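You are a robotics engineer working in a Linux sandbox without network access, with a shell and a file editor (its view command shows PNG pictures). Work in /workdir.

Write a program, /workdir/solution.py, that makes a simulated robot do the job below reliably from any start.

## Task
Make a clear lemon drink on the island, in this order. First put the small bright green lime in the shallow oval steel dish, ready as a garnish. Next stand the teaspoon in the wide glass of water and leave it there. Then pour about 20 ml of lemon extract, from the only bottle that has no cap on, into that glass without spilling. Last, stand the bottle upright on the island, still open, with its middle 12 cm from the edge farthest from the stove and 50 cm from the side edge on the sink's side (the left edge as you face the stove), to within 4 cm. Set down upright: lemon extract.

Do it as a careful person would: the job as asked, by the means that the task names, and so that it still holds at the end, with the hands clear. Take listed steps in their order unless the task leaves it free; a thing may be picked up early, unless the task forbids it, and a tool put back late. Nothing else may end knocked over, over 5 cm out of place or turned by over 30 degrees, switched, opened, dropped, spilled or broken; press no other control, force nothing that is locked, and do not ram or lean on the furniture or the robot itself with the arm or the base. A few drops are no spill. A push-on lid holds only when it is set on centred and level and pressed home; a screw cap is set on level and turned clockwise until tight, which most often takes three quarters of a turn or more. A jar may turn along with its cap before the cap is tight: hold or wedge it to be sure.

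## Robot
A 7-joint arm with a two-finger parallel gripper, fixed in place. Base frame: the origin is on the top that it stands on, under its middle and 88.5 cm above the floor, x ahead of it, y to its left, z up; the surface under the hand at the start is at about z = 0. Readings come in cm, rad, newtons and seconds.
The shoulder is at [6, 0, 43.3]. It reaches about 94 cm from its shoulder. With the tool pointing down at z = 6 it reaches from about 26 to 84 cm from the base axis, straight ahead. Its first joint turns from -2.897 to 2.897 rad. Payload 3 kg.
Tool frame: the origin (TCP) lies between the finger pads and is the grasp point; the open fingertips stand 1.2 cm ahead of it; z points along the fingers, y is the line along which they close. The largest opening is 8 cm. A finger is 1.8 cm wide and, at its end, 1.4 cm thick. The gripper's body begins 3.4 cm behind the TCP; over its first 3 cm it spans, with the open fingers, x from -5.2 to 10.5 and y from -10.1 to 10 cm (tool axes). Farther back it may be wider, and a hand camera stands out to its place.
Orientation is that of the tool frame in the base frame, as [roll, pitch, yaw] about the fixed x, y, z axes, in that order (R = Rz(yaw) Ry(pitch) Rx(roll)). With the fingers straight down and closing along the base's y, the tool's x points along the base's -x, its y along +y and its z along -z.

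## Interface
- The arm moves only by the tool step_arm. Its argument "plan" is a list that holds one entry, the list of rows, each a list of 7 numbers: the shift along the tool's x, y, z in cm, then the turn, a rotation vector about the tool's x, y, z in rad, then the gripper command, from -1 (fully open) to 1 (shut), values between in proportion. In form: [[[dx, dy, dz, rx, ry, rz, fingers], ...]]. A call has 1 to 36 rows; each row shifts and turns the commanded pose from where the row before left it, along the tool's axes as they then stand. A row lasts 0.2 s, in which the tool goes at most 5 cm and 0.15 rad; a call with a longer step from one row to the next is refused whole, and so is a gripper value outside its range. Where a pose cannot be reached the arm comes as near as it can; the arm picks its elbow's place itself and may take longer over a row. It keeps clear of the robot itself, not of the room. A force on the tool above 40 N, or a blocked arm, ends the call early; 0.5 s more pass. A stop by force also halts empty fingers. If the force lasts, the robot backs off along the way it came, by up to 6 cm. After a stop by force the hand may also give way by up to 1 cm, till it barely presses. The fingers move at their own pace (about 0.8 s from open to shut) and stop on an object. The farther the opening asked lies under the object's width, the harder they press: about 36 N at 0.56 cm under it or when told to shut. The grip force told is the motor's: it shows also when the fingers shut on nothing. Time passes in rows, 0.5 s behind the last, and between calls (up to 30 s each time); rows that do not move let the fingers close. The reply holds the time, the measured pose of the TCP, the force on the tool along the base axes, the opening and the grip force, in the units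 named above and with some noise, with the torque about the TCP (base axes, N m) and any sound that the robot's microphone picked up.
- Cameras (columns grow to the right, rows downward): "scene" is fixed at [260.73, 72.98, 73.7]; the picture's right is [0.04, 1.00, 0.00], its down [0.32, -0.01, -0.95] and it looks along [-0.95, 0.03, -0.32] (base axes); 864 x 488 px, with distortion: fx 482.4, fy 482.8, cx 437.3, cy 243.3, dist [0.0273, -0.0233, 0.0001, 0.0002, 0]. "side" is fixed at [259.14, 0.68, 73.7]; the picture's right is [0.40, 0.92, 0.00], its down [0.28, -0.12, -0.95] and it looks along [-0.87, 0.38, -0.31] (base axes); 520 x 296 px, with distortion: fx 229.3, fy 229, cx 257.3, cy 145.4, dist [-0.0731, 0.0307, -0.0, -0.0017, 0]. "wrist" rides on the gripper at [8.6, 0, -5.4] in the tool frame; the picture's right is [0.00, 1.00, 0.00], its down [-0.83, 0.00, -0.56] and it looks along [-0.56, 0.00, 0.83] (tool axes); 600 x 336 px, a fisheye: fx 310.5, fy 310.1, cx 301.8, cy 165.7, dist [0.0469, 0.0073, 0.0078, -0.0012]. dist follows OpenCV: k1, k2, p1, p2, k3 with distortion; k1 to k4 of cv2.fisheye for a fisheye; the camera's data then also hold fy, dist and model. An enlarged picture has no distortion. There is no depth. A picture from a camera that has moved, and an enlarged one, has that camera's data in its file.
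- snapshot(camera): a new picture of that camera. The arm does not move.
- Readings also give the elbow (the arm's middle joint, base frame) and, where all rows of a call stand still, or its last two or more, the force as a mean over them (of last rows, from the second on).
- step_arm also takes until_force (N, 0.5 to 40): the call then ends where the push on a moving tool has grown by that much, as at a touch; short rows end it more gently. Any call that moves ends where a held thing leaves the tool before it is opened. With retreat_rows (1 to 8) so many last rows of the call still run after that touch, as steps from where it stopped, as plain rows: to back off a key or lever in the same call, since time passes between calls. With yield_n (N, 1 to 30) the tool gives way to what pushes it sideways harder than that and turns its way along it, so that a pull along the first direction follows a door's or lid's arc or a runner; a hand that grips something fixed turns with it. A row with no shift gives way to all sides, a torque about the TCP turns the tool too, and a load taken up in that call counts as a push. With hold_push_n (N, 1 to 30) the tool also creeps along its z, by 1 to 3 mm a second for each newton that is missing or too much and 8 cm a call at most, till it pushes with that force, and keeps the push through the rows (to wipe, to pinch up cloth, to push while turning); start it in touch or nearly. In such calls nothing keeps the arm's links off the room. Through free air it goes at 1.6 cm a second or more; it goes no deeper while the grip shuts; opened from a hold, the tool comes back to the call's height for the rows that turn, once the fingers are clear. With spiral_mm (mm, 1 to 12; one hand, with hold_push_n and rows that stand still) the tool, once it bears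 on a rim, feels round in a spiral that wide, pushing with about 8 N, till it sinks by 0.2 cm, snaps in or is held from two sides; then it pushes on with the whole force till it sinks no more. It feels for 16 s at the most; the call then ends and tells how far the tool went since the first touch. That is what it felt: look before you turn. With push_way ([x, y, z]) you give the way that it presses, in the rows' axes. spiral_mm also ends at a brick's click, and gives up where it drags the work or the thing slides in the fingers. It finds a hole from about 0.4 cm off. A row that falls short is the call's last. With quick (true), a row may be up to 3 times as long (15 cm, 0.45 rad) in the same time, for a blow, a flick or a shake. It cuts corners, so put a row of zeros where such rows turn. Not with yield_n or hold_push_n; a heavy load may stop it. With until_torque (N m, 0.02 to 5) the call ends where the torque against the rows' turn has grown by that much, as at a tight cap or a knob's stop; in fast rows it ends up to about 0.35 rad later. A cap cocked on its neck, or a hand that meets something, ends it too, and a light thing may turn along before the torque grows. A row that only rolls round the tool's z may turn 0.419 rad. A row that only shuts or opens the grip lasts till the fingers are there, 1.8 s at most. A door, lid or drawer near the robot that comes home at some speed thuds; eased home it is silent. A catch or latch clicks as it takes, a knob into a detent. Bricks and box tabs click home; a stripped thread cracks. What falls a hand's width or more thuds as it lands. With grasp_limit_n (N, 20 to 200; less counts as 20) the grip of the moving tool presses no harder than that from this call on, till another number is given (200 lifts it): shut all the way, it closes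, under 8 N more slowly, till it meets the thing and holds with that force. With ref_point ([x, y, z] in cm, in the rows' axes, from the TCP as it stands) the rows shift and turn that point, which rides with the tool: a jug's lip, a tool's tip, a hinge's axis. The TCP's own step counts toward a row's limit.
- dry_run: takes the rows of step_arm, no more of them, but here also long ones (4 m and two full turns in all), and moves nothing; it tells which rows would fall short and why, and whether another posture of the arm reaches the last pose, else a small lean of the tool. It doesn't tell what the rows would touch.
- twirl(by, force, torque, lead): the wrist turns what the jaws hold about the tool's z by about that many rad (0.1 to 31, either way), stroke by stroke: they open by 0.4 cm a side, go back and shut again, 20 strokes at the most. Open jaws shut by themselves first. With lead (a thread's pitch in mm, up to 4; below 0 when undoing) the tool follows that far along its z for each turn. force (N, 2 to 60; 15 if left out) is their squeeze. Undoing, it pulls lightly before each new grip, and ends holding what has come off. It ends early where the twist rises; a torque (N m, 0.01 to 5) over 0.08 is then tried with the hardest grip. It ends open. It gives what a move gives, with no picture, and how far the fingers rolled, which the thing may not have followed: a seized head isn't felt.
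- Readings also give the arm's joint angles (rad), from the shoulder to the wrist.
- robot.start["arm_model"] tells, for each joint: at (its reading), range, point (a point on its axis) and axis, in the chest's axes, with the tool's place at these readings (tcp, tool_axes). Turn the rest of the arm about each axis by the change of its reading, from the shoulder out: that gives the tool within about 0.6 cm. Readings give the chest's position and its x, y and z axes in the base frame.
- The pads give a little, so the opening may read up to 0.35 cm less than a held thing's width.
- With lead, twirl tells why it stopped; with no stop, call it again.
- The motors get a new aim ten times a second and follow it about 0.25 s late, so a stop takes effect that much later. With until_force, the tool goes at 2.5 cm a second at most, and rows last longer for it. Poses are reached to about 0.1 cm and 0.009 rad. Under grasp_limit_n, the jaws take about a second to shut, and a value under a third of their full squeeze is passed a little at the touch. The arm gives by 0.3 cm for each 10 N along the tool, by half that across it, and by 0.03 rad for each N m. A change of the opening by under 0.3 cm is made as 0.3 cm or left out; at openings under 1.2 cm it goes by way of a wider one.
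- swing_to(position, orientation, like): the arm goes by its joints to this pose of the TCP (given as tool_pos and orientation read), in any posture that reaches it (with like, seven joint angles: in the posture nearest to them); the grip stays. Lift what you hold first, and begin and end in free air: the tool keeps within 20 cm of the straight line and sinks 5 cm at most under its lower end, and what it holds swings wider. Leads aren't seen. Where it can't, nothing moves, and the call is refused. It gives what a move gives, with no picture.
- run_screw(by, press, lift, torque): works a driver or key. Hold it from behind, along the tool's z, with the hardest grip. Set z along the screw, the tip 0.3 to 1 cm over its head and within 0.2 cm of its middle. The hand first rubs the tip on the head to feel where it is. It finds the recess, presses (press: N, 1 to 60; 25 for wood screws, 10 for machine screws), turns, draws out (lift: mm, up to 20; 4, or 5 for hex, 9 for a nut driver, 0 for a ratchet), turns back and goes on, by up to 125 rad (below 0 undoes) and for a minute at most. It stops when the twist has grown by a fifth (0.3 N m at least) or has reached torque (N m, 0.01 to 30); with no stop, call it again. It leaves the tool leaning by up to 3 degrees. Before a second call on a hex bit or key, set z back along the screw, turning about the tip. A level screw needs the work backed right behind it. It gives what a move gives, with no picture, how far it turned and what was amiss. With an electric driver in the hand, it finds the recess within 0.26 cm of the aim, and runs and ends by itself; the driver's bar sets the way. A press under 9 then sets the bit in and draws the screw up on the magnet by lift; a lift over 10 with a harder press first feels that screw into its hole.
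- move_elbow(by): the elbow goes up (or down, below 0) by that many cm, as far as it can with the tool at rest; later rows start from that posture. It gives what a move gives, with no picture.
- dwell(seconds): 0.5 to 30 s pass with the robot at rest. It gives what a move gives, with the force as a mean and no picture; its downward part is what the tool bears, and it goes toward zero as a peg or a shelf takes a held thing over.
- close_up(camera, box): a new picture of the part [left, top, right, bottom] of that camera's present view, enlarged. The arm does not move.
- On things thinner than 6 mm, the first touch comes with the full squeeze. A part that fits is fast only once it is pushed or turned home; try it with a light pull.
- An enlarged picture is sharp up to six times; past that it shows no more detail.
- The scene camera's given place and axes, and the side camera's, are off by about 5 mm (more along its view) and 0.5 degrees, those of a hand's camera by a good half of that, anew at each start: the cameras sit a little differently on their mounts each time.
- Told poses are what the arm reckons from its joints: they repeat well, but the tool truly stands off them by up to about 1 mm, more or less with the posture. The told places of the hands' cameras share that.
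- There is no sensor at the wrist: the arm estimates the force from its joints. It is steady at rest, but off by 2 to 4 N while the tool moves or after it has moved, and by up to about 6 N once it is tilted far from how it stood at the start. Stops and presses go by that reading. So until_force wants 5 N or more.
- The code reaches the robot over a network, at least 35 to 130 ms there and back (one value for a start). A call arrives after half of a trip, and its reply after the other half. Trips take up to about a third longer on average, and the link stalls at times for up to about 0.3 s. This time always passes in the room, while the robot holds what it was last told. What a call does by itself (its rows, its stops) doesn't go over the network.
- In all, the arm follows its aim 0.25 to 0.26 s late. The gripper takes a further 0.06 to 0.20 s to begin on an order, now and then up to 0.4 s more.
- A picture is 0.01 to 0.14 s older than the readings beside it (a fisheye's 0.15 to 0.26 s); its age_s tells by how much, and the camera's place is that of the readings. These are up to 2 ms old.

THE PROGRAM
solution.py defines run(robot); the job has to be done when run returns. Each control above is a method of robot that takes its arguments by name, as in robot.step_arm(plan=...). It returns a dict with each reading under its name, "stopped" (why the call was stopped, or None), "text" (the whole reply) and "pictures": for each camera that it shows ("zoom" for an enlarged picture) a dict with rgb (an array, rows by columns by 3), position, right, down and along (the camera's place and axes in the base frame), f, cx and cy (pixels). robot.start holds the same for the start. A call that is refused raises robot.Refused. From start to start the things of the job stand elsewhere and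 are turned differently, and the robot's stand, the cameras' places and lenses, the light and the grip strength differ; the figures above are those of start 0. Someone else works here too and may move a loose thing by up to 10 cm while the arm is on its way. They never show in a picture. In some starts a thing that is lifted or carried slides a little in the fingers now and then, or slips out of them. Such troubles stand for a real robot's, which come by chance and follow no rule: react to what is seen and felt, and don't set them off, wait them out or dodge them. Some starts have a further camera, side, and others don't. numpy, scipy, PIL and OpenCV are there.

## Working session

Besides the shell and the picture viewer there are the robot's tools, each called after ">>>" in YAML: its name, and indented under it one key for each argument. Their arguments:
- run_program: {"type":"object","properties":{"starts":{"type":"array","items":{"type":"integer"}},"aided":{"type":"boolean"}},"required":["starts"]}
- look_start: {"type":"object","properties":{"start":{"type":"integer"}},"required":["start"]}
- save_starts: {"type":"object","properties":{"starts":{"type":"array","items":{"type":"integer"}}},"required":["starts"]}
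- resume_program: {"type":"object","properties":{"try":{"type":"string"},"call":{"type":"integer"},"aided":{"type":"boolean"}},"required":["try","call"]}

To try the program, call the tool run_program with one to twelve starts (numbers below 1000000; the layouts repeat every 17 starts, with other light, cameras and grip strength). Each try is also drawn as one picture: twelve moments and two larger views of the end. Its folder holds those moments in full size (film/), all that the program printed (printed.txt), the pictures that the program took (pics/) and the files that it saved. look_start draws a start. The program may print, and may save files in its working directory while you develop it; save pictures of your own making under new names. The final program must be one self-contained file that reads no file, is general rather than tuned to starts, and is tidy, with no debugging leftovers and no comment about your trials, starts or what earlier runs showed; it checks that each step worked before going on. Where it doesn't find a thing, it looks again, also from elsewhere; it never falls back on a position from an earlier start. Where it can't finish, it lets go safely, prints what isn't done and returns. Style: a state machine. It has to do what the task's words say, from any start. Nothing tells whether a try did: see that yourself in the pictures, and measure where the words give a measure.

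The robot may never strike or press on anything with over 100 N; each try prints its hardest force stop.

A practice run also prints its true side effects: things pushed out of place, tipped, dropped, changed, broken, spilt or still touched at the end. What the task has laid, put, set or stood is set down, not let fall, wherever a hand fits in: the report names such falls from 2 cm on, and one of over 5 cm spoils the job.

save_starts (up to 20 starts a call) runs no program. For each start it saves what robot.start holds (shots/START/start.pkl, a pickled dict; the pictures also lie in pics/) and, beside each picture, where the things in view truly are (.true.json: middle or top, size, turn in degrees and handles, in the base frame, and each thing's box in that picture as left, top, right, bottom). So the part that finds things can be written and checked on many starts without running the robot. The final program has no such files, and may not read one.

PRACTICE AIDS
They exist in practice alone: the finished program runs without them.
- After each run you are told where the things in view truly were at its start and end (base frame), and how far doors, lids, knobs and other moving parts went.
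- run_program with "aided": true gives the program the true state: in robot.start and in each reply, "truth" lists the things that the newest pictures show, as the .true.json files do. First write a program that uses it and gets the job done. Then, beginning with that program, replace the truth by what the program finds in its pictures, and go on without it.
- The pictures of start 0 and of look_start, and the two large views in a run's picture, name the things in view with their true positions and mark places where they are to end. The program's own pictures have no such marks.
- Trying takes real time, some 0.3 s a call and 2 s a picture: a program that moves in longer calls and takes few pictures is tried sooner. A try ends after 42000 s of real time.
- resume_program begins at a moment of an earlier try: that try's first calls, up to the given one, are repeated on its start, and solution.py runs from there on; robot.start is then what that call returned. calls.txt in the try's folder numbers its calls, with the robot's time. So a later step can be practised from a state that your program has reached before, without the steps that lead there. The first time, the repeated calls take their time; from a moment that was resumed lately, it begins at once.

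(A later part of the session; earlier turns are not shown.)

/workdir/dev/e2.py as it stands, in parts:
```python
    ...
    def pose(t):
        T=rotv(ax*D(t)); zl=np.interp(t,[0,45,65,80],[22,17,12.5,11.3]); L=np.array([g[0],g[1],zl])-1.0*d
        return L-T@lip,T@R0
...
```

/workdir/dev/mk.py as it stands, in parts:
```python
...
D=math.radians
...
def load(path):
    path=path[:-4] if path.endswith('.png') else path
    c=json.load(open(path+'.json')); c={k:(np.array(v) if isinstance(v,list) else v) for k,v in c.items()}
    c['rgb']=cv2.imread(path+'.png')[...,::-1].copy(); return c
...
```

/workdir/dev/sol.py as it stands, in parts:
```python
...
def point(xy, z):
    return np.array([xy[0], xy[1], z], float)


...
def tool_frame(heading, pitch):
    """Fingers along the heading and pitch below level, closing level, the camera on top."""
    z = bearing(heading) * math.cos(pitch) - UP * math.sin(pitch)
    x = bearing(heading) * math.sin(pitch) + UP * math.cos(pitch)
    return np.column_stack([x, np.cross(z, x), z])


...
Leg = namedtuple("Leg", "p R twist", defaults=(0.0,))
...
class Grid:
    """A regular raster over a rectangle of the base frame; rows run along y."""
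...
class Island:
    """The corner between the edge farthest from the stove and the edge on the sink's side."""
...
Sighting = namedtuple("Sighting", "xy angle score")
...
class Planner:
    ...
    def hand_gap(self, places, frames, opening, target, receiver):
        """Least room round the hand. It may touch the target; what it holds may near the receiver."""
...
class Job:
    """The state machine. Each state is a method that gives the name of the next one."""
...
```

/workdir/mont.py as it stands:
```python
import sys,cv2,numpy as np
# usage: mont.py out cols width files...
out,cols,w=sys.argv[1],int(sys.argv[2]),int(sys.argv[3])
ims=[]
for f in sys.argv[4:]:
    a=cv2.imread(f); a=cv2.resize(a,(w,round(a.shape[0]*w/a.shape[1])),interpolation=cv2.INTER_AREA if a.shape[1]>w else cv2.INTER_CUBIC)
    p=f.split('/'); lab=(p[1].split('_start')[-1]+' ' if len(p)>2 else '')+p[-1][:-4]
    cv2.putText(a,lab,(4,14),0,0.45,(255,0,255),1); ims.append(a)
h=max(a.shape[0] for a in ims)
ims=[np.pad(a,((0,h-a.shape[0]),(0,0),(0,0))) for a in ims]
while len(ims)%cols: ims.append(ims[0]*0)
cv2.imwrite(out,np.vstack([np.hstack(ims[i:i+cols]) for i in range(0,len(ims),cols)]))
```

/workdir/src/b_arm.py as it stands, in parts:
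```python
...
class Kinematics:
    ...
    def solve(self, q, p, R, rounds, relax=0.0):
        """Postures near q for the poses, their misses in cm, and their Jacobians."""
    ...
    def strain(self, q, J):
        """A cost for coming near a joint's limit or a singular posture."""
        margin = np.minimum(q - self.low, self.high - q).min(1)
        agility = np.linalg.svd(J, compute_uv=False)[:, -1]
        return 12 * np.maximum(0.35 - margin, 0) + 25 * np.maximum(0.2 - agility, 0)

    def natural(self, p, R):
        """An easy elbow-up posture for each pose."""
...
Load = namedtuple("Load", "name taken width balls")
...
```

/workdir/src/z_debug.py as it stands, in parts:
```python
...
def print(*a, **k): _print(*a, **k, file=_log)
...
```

```bash
cd /workdir; cut -c1-260 $(ls -d runs/* | tail -1)/log.txt
```

```text
== survey call 0 t=0.0
   corner [-12.82 -70.49] cpu 13 
   lime [ 15.38 -26.89] a135 s0.84 err [-0.12  0.51] -1
   dish [ 56.98 -52.09] a0 s0.75 err [-0.42  0.31] 0
   spoon [ 49.18 -38.69] a112 s0.81 err [-0.52  0.51] -1
   glass [ 26.38 -53.49] a0 s0.38 err [-0.52  0.41] 0
   bottle [ -0.62 -50.81] a0 s0.16 err [-0.32  0.39] 0
== pick_lime call 37 t=39.3
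   plan of 64 cpu 0.2: cost 1.32 gap 1.6 head 135 pitch 60 z 10 twist 0 detail [ 0. 60.]
   sight #42 lime [ 15.62 -27.25] a135 s0.89 err [0.12 0.15] -1 shift 0.43
   sight #45 lime [ 15.62 -27.25] a135 s0.90 err [0.12 0.15] -1 shift 0.00
   feel short 0.10 at [ 15.59 -27.22   2.91]
   gripped 4.39 [ 15.6  -27.22   2.9 ]
== place_lime call 49 t=68.9
   plan of 348 cpu 0.7: cost 2.50 gap 2.3 head 100 pitch 75 z 18 twist -35 detail 100.0
   sight #53 dish [ 57.46 -52.09] a0 s0.74 err [0.06 0.31] 0 shift 0.48
   plan of 585 cpu 0.5: cost 1.03 gap 3.8 head 60 pitch 72 z 9 twist -40 detail 
      [call 57 step_arm stopped: stopped in row 7: the force on the tool changed by as much as was asked; the commanded pose now lies on the row's line, as far along as the tool got at [57.63, -51.99, 3.62] F [-0.7, -1.3, 0.2]]
   feel short 1.29 at [ 57.63 -51.99   3.62]
== check_lime call 59 t=91.6
   plan of 174 cpu 0.5: cost 0.59 gap 5.1 head 40 pitch 60 z 24 twist -20 detail 40.0
      [TRUTH t=97.1 lime: [57.3, -53.0, 17.2] -> [56.8, -52.5, 2.7] yaw -124.0 tilt 0]
   sight #64 dish [ 57.58 -52.33] a0 s0.56 err [0.18 0.07] 0 shift 0.27
   sight #66 lime [ 56.98 -52.81] a60 s0.91 err [ 0.18 -0.31] 4 shift 2.17
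== pick_spoon call 66 t=98.8
   plan of 6 cpu 0.1: cost 0.73 gap 2.7 head 112 pitch 70 z 7 twist 0 detail [70.]
   sight #72 spoon [ 49.78 -38.81] a112 s0.88 err [0.08 0.39] -1 shift 0.61
   sight #75 spoon [ 49.9  -38.81] a110 s0.65 err [0.2  0.39] -3 shift 0.33
      [call 77 step_arm stopped: stopped in row 4: the force on the tool changed by as much as was asked; the commanded pose now lies on the row's line, as far along as the tool got at [51.0, -41.73, 1.5] F [-2.3, 0.3, -0.2]]
   feel short 0.47 at [ 51.   -41.73   1.5 ]
   gripped 0.61 [ 50.97 -41.75   1.6 ]
== place_spoon call 81 t=120.9
   plan of 360 cpu 0.3: cost 0.91 gap 4.4 head 120 pitch 60 z 25 twist 10 detail 119.99999999999999
   sight #85 glass [ 26.74 -53.61] a0 s0.55 err [-0.16  0.29] 0 shift 0.38
   plan of 192 cpu 0.3: cost 1.26 gap 1.6 head -137 pitch 69 z 12 twist 0 detail [210. 244.]
   plan of 388 cpu 0.3: cost 4.23 gap 1.3 head -41 pitch 143 z 21 twist 199 detail 139.00000000000003
   feel short 0.11 at [ 25.98 -52.92  11.19]
== check_spoon call 91 t=149.1
   plan of 174 cpu 0.5: cost 1.28 gap 9.3 head -60 pitch 75 z 32 twist -19 detail 300.0
      [TRUTH t=156.2 spoon: [34.2, -49.2, 24.9] -> [26.1, -52.9, 6.6] yaw -40.0 tilt 56]
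   sight #96 glass [ 26.74 -54.45] a0 s0.44 err [-0.16 -0.55] 0 shift 0.84
    standing spoon [ 26.74 -54.45] a140 s0.95 {'name': 'teaspoon', 'centre': [26.1, -52.9, 6.6], 'size': [14.0, 2.9, 1.4], 'yaw': -40.0, 'tilt': 56, 'foot_top_z': [0.4, 12.8], 'handles': [[25.2, -52.2, 8.2]]}
== pick_bottle call 101 t=160.8
   plan of 174 cpu 0.7: cost 2.27 gap 15.1 head -140 pitch 60 z 27 twist -80 detail 220.0
   plan of 174 cpu 0.4: cost 0.49 gap 15.1 head 160 pitch 60 z 27 twist -60 detail 160.0
   sight #109 bottle [ -0.02 -49.73] a0 s0.31 err [0.28 1.47] 0 shift 1.24
   plan of 288 cpu 0.6: cost 1.64 gap 1.6 head 30 pitch 30 z 9 twist 0 detail [ 30.    30.   401.07]
   sight #115 bottle [ -0.14 -51.41] a0 s0.52 err [ 0.16 -0.21] 0 shift 1.68
   plan of 288 cpu 0.7: cost 1.74 gap 2.2 head 140 pitch 30 z 9 twist 0 detail [140.    30.   401.07]
   sight #121 bottle [ -0.26 -50.93] a0 s0.54 err [0.04 0.27] 0 shift 0.49
   feel short 0.10 at [ -0.17 -51.09   5.33]
   gripped 4.56 [ -0.17 -51.1    5.31]
== pour call 126 t=200.0
   plan of 116 cpu 0.4: cost 1.63 gap 2.5 head 0 pitch 30 z 22 twist -140 detail 0.0
   sight #131 glass [ 27.1  -54.21] a0 s0.43 err [ 0.2  -0.31] 0 shift 0.43
   plan of 624 cpu 2.6: cost 5.97 gap 0.6 head 45 pitch 30 z 13 twist 45 detail [45. 11.]
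tilt 58.0 level 6.393 poured 0.3
tilt 60.0 level 6.391 poured 0.2
tilt 62.0 level 6.397 poured 0.5
tilt 64.0 level 6.399 poured 0.5
tilt 66.0 level 6.403 poured 0.7
tilt 68.0 level 6.395 poured 0.4
tilt 70.0 level 6.380 poured -0.2
tilt 72.0 level 6.371 poured -0.5
tilt 74.0 level 6.355 poured -1.1
tilt 76.0 level 6.345 poured -1.5
tilt 78.0 level 6.338 poured -1.8
tilt 80.0 level 6.332 poured -2.0
tilt 82.0 level 6.348 poured -1.4
tilt 84.0 level 6.331 poured -2.0
tilt 86.0 level 6.342 poured -1.6
tilt 88.0 level 6.336 poured -1.8
tilt 90.0 level 6.441 poured 2.1
tilt 92.6 level 6.595 poured 7.9
tilt 94.3 level 6.729 poured 12.9
tilt 95.3 level 6.826 poured 16.6
tilt 95.8 level 6.847 poured 17.4
tilt 96.2 level 6.888 poured 19.0
settled 6.911396832666601 6.384909929751433
settled 6.908918343569903 6.384909929751433
settled 6.91184181455887 6.384909929751433
settled 6.9106401783287215 6.384909929751433
== place_bottle call 213 t=385.7
   plan: none 3978
place_bottle: no clear way to stand the bottle in its place
== place_bottle call 213 t=385.7
   plan: none 3978
place_bottle: no clear way to stand the bottle in its place
== place_bottle call 213 t=385.7
   plan: none 3978
place_bottle: no clear way to stand the bottle in its place
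== set_aside call 213 t=385.7
   plan of 2808 cpu 0.3: cost 1.66 gap 1.8 head 140 pitch 30 z 9 twist 95 detail [  -14.65 -2918.12]
      [call 217 step_arm stopped: stopped in row 3: the force on the tool passed its limit at 44 N (the readings are from after the stop); the commanded pose is now the measured one at [-0.42, -51.11, 7.98] F [0.6, 1.9, -0.3]]
   feel short 3.48 at [ -0.42 -51.11   7.98]
set_aside: something is in the way below
== set_aside call 217 t=419.3
   plan of 2808 cpu 0.3: cost 1.11 gap 1.8 head 140 pitch 30 z 9 twist -0 detail [  -14.65 -2918.12]
      [call 221 step_arm stopped: stopped in row 2: the force on the tool changed by as much as was asked; the commanded pose now lies on the row's line, as far along as the tool got at [-0.18, -51.19, 7.95] F [-1.0, 1.6, 0.5]]
   feel short 3.44 at [ -0.18 -51.19   7.95]
set_aside: something is in the way below
== set_aside call 221 t=422.7
   plan of 2808 cpu 0.3: cost 1.12 gap 1.8 head 140 pitch 30 z 9 twist -0 detail [  -14.65 -2918.12]
      [call 225 step_arm stopped: stopped in row 2: the force on the tool changed by as much as was asked; the commanded pose now lies on the row's line, as far along as the tool got at [-0.12, -51.17, 7.94] F [1.0, 0.8, -2.5]]
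   feel short 3.43 at [ -0.12 -51.17   7.94]
set_aside: something is in the way below
== set_aside call 225 t=426.1
   plan of 2808 cpu 0.4: cost 1.14 gap 1.8 head 140 pitch 30 z 9 twist 0 detail [  -14.65 -2918.12]
      [call 229 step_arm stopped: stopped in row 2: the force on the tool changed by as much as was asked; the commanded pose now lies on the row's line, as far along as the tool got at [-0.2, -51.24, 7.95] F [1.9, 0.0, 0.6]]
   feel short 3.44 at [ -0.2  -51.24   7.95]
set_aside: something is in the way below
== set_aside call 229 t=429.6
   plan of 2808 cpu 0.3: cost 1.15 gap 1.8 head 140 pitch 30 z 9 twist 0 detail [  -14.65 -2918.12]
      [call 233 step_arm stopped: stopped in row 2: the force on the tool changed by as much as was asked; the commanded pose now lies on the row's line, as far along as the tool got at [-0.16, -51.21, 7.94] F [-0.2, 0.7, -0.3]]
   feel short 3.43 at [ -0.16 -51.21   7.94]
set_aside: something is in the way below
== set_aside call 233 t=433.1
   plan of 2808 cpu 0.3: cost 1.17 gap 1.8 head 140 pitch 30 z 9 twist -0 detail [  -14.65 -2918.12]
      [call 237 step_arm stopped: stopped in row 2: the force on the tool changed by as much as was asked; the commanded pose now lies on the row's line, as far along as the tool got at [-0.16, -51.12, 7.95] F [-1.8, -1.4, -1.5]]
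   feel short 3.44 at [ -0.16 -51.12   7.95]
set_aside: something is in the way below
== set_aside call 237 t=436.6
   plan of 2808 cpu 0.5: cost 1.19 gap 1.8 head 140 pitch 30 z 9 twist 0 detail [  -14.65 -2918.12]
      [call 241 step_arm stopped: stopped in row 2: the force on the tool changed by as much as was asked; the commanded pose now lies on the row's line, as far along as the tool got at [-0.16, -51.17, 7.92] F [1.8, -1.2, 0.0]]
   feel short 3.41 at [ -0.16 -51.17   7.92]
set_aside: something is in the way below
   plan of 2808 cpu 0.3: cost 1.20 gap 1.8 head 140 pitch 30 z 9 twist -0 detail [  -14.65 -2918.12]
      [call 245 step_arm stopped: stopped in row 2: the force on the tool changed by as much as was asked; the commanded pose now lies on the row's line, as far along as the tool got at [-0.14, -51.07, 7.9] F [1.1, -0.7, -1.8]]
   feel short 3.39 at [ -0.14 -51.07   7.9 ]
giving up: something is in the way below
not done: stand the bottle in its place
END 245 443.8 [0, 1, 2]
```

View /workdir/runs/008_start8/film.png

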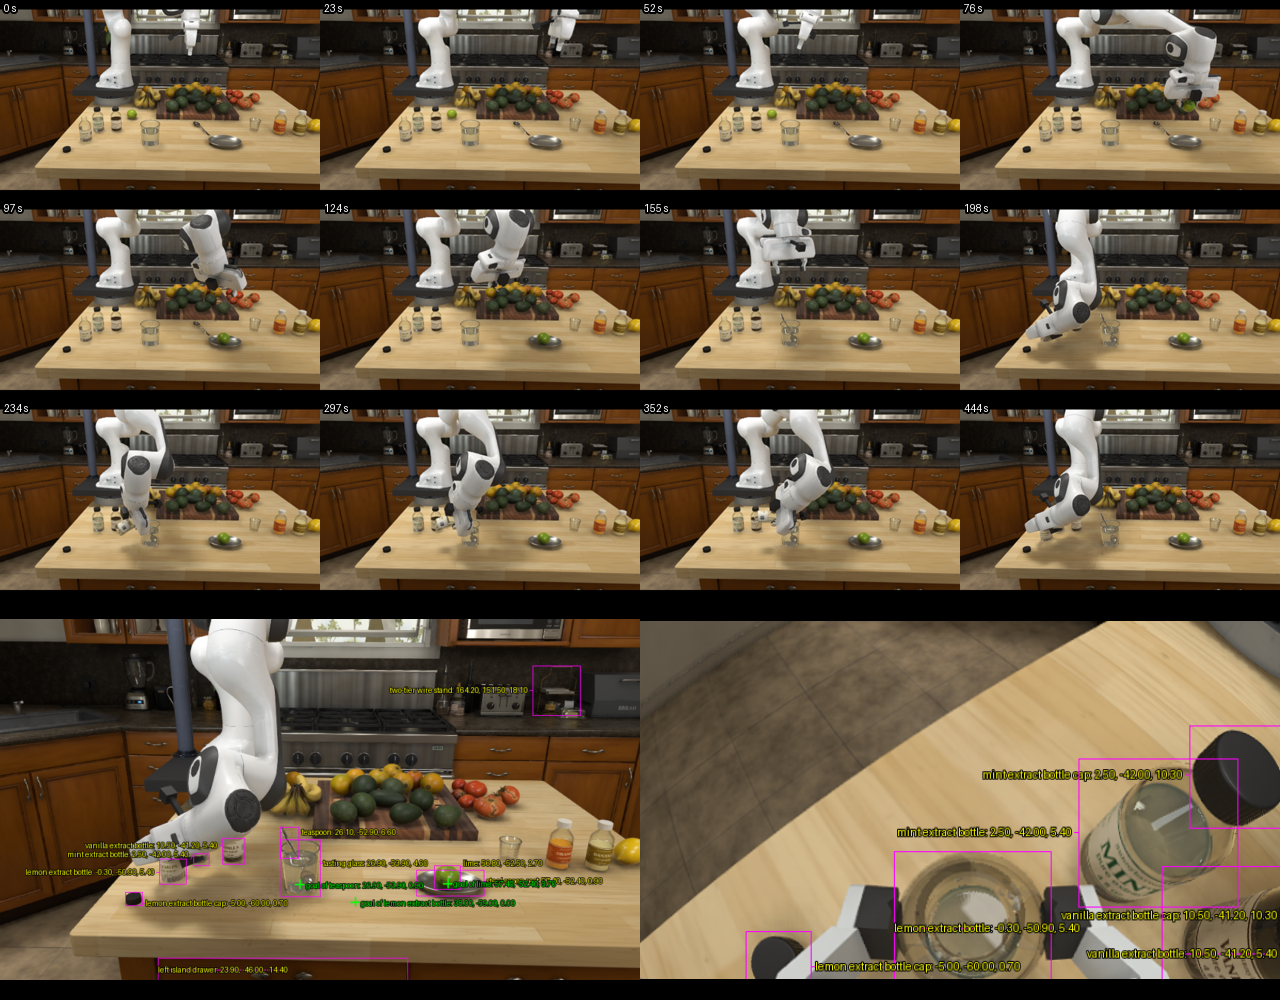

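```bash
cd /workdir; ls runs/008_start8/pics/*wrist.png | xargs -n1 basename | cut -c1-3 | tr '\n' ' '; sed -n '118,135p;210,218p' runs/008_start8/calls.txt | cut -c1-200
```

```text
000 005 008 012 015 019 022 026 029 033 036 040 043 049 053 064 078 080 087 091 103 117 119 122 127 131 138 145 157 163 167 170 174 177 180 184 187 191 194 197 201 204 207 211 214 217 221 224 227 231 234 237 240 243 245 247 118 187.0 s dry_run
119 189.4 s step_arm
120 190.5 s dwell
121 190.6 s snapshot
122 192.1 s step_arm
123 196.3 s step_arm
124 197.7 s step_arm
125 198.8 s dwell
126 200.0 s step_arm
127 200.6 s dry_run
128 208.3 s step_arm
129 211.8 s step_arm
130 212.8 s dwell
131 212.9 s snapshot
132 216.3 s dry_run
133 220.3 s step_arm
134 226.1 s step_arm
135 228.2 s dwell
210 376.2 s dwell
211 376.3 s snapshot
212 384.1 s step_arm
213 385.7 s step_arm
214 410.2 s dry_run
215 417.2 s step_arm
216 418.2 s step_arm
217 419.3 s step_arm
218 419.7 s dry_run
```

```bash
cd /workdir; python3 mont.py v/m.png 3 500 runs/008_start8/pics/{080,087,091,122,127,138,145,157,163,201,234,247}_wrist.png; python3 - <<'EOF'
import json,glob
for f in sorted(glob.glob('/workdir/runs/008_start8/pics/*wrist.json'))[20:30]:
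    c=json.load(open(f)); print(f[-14:],c['position'],c['along'], [k for k in c if k not in ('position','along','right','down','f','cx','cy','fy','dist','model')])
EOF
```

```text
103_wrist.json [33.32, -47.7, 34.26] [0.0334, -0.0585, -0.9978] ['age_s']
117_wrist.json [30.91, -61.1, 39.03] [-0.1674, 0.2885, -0.9427] ['age_s']
119_wrist.json [30.91, -61.1, 39.03] [-0.1674, 0.2885, -0.9427] ['age_s']
122_wrist.json [23.06, -65.58, 38.98] [-0.1617, 0.2853, -0.9447] ['age_s']
127_wrist.json [-1.08, -51.25, 36.45] [0.0567, 0.0485, -0.9972] ['age_s']
131_wrist.json [-1.17, -50.65, 36.37] [0.067, -0.0265, -0.9974] ['age_s']
138_wrist.json [-5.8, -53.13, 19.15] [0.3735, 0.2176, -0.9018] ['age_s']
145_wrist.json [4.88, -55.69, 19.11] [-0.3348, 0.2776, -0.9005] ['age_s']
157_wrist.json [8.22, -54.43, 32.69] [0.4377, -0.0033, -0.8991] ['age_s']
163_wrist.json [28.91, -54.21, 17.35] [-0.5787, 0.1366, -0.804] ['age_s']
```

View /workdir/v/m.png

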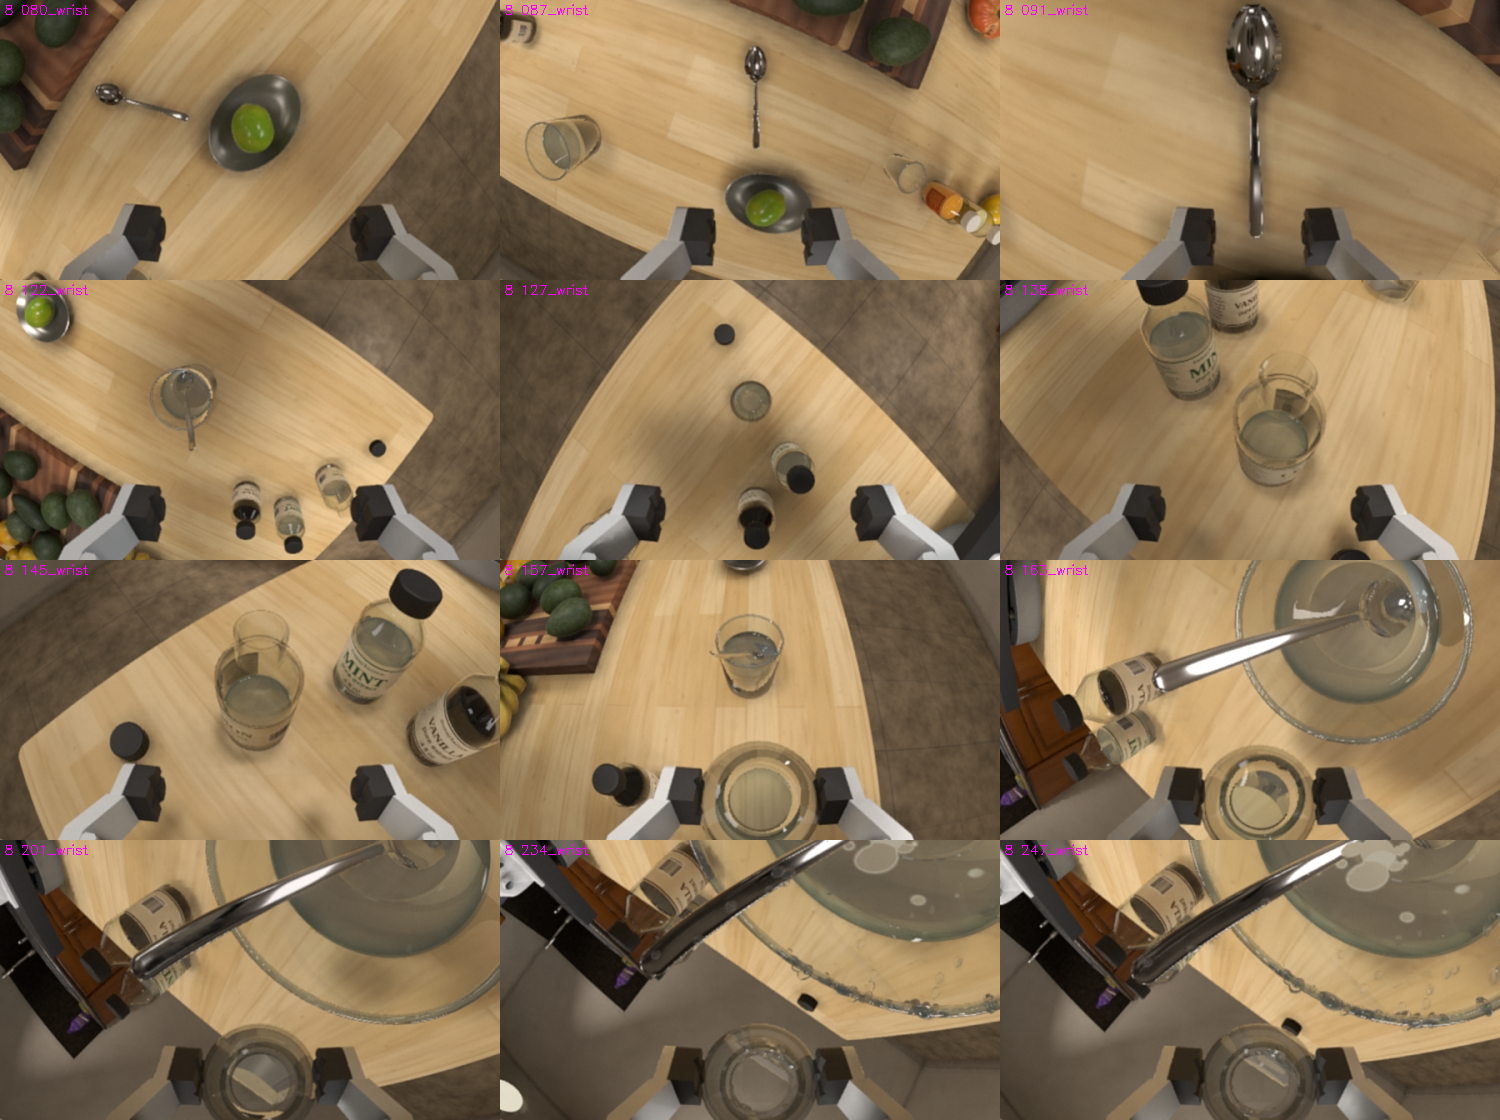

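```bash
cd /workdir; cat >> dev/mk.py <<'EOF'
class Fake:
    Refused=KeyError
    def __init__(s,n=0): s.start=pickle.load(open(f'/workdir/shots/{n}/start.pkl','rb'))
    def dry_run(s,**k): return {'text':'every row is in reach'}
def restore(path,robot=None):
    S=pickle.load(open(path,'rb')); j=Job(robot or Fake(int(path.split('start')[1].split('/')[0])%17))
    j.island=Island((0,0),0); vars(j.island).update(S['island']); w=j.world
    w.things={k:Sighting(*v) for k,v in S['things'].items()}; j.done=S['done']
    w.grid=Grid(j.island.corner-2,j.island.corner+[116,76],0.5); w.heights=S['heights']
    w.field=ndimage.distance_transform_edt(np.arange(0,32,0.5)[:,None,None]>=np.pad(w.heights,1),sampling=0.5).astype(np.float32)-0.25
    if robot is None: j.arm.joints=S['joints']; j.arm.pose=Leg(*S['pose']); j.arm.opening=S['opening']
    j.arm.grip=S['grip']
    if S['load']: l=S['load']; j.arm.load=Load(l[0],Leg(*l[1]),*l[2:])
    return j
EOF
cat > t9.py <<'EOF'
import sys; sys.path.insert(0,'dev')
from mk import *
j=restore(glob.glob('runs/008_start8/state_213_place*')[0]); a=j.arm; K=a.kinematics
print(K.low,K.high,a.joints,a.pose.p,j.world.things)
print(j.planner.hand_gap(a.pose.p[None],a.pose.R[None],8,'bottle',None),j.planner.hand_gap(a.pose.p[None],a.pose.R[None],4.6,'bottle',None))
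for xy in ((3,-45),(3,-70),(20,-45),(28,-65),(38,-44),(38,-64)):
    for pitch in (20,):
        h0=math.atan2(xy[1],xy[0]-6); o=''
        for sg in (1,-1):
            p=point(xy,8)[None]; q=K.natural(p,tool_frame(h0+sg*D(60),D(pitch))[None]); row=[]
            for d in range(60,330,10):
                q,m,J=K.solve(q,p,tool_frame(h0+sg*D(d),D(pitch))[None],5,relax=.02); row.append(f"{K.strain(q,J)[0]:.0f}" if m[0]<.4 else 'x')
            q=K.natural(p,tool_frame(h0+sg*D(60),D(pitch))[None]); q0=q.copy(); back=[]
            for d in range(50,-200,-10):
                q,m,J=K.solve(q,p,tool_frame(h0+sg*D(d),D(pitch))[None],5,relax=.02); back.append(f"{K.strain(q,J)[0]:.0f}" if m[0]<.4 else 'x')
            print(xy,sg,q0[0],' '.join(back[::-1]),'|',' '.join(row))
EOF
python3 t9.py
```

```text
[-2.86 -1.73 -2.86  0.1  -2.86 -0.58 -3.65] [2.86 1.73 2.86 3.04 2.86 3.12 2.08] [-1.58  1.02  0.01  1.39  0.65  1.61  0.49] [ 18.43 -55.98  12.72] {'lime': Sighting(xy=array([ 56.98, -52.81]), angle=1.0471975511965976, score=0.905038595199585), 'dish': Sighting(xy=array([ 57.58, -52.33]), angle=0.0, score=0.5640814900398254), 'glass': Sighting(xy=array([ 27.1 , -54.21]), angle=0.0, score=0.42957720160484314), 'bottle': Sighting(xy=array([ -0.26, -50.93]), angle=0.0, score=0.5429223413478254), 'standing spoon': Sighting(xy=array([ 26.74, -54.45]), angle=np.float64(2.443460952792061), score=0.9499753713607788)}
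2.854880356261517 2.854880356261517
(3, -45) 1 [-1.91  0.75 -0.09  2.32  1.73  1.27  0.09] x x x x x x x x x x x x x x x x x x x x 4 1 0 0 0 | 0 0 0 0 0 0 0 0 0 0 0 0 0 0 0 0 0 0 0 0 0 0 0 0 0 0 0
(3, -45) -1 [-1.25  0.75 -0.02  2.32 -1.69  1.2  -0.08] x x x x x x x x x x x x x x x x x x x x 3 0 0 0 0 | 0 0 0 0 0 0 0 0 0 0 0 0 0 0 0 0 0 0 0 0 0 0 0 0 0 0 0
(3, -70) 1 [-1.84  1.09  0.03  1.51  1.63  1.1   0.58] x x x x x x x x x x x x x x x x x x x x 4 1 0 0 0 | 0 0 0 0 x x x x x x x x x x x x x x x x x x x x x x x
(3, -70) -1 [-1.35  1.09 -0.07  1.51 -1.6   1.07 -0.58] x x x x x x x x x x x x x x x x x x x x 4 0 0 0 0 | 0 0 0 0 x x x x x x x x x x x x x x x x x x x x x x x
(20, -45) 1 [-1.66  0.76  0.04  2.26  1.69  1.18  0.12] x x x x x x x x x x x x x x x x x x x x 3 1 0 0 0 | 0 0 0 0 0 0 0 0 0 0 0 0 0 0 0 0 0 0 0 0 0 0 0 0 0 0 0
(20, -45) -1 [-0.92  0.76 -0.    2.27 -1.7   1.2  -0.12] x x x x x x x x x x x x x x x x x x x x 3 1 0 0 0 | 0 0 0 0 0 0 0 0 0 0 0 0 0 0 0 0 0 0 0 0 0 0 0 0 0 0 0
(28, -65) 1 [-1.47  1.06  0.02  1.57  1.65  1.11  0.54] x x x x x x x x x x x x x x x x x x x x 4 1 0 0 0 | 0 0 0 0 4 x x x x x x x x x x x x x x x x x x x x x x
(28, -65) -1 [-0.99  1.06 -0.05  1.57 -1.63  1.09 -0.54] x x x x x x x x x x x x x x x x x x x x 4 1 0 0 0 | 0 0 0 0 4 x x x x x x x x x x x x x x x x x x x x x x
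(38, -44) 1 [-1.25  0.83  0.02  2.07  1.7   1.16  0.25] x x x x x x x x x x x x x x x x x x x x 4 1 0 0 0 | 0 0 0 0 0 0 0 0 0 3 x x x x x x x x x x x x x x x x x
(38, -44) -1 [-0.63  0.83 -0.02  2.07 -1.7   1.16 -0.25] x x x x x x x x x x x x x x x x x x x x 4 1 0 0 0 | 0 0 0 0 0 0 0 0 0 3 x x x x x x x x x x x x x x x x x
(38, -64) 1 [-1.34  1.12  0.03  1.44  1.61  1.09  0.62] x x x x x x x x x x x x x x x x x x x x 4 0 0 0 0 | 0 0 0 2 x x x x x x x x x x x x x x x x x x x x x x x
(38, -64) -1 [-0.87  1.12 -0.05  1.44 -1.6   1.08 -0.62] x x x x x x x x x x x x x x x x x x x x 4 0 0 0 0 | 0 0 0 2 x x x x x x x x x x x x x x x x x x x x x x x
```

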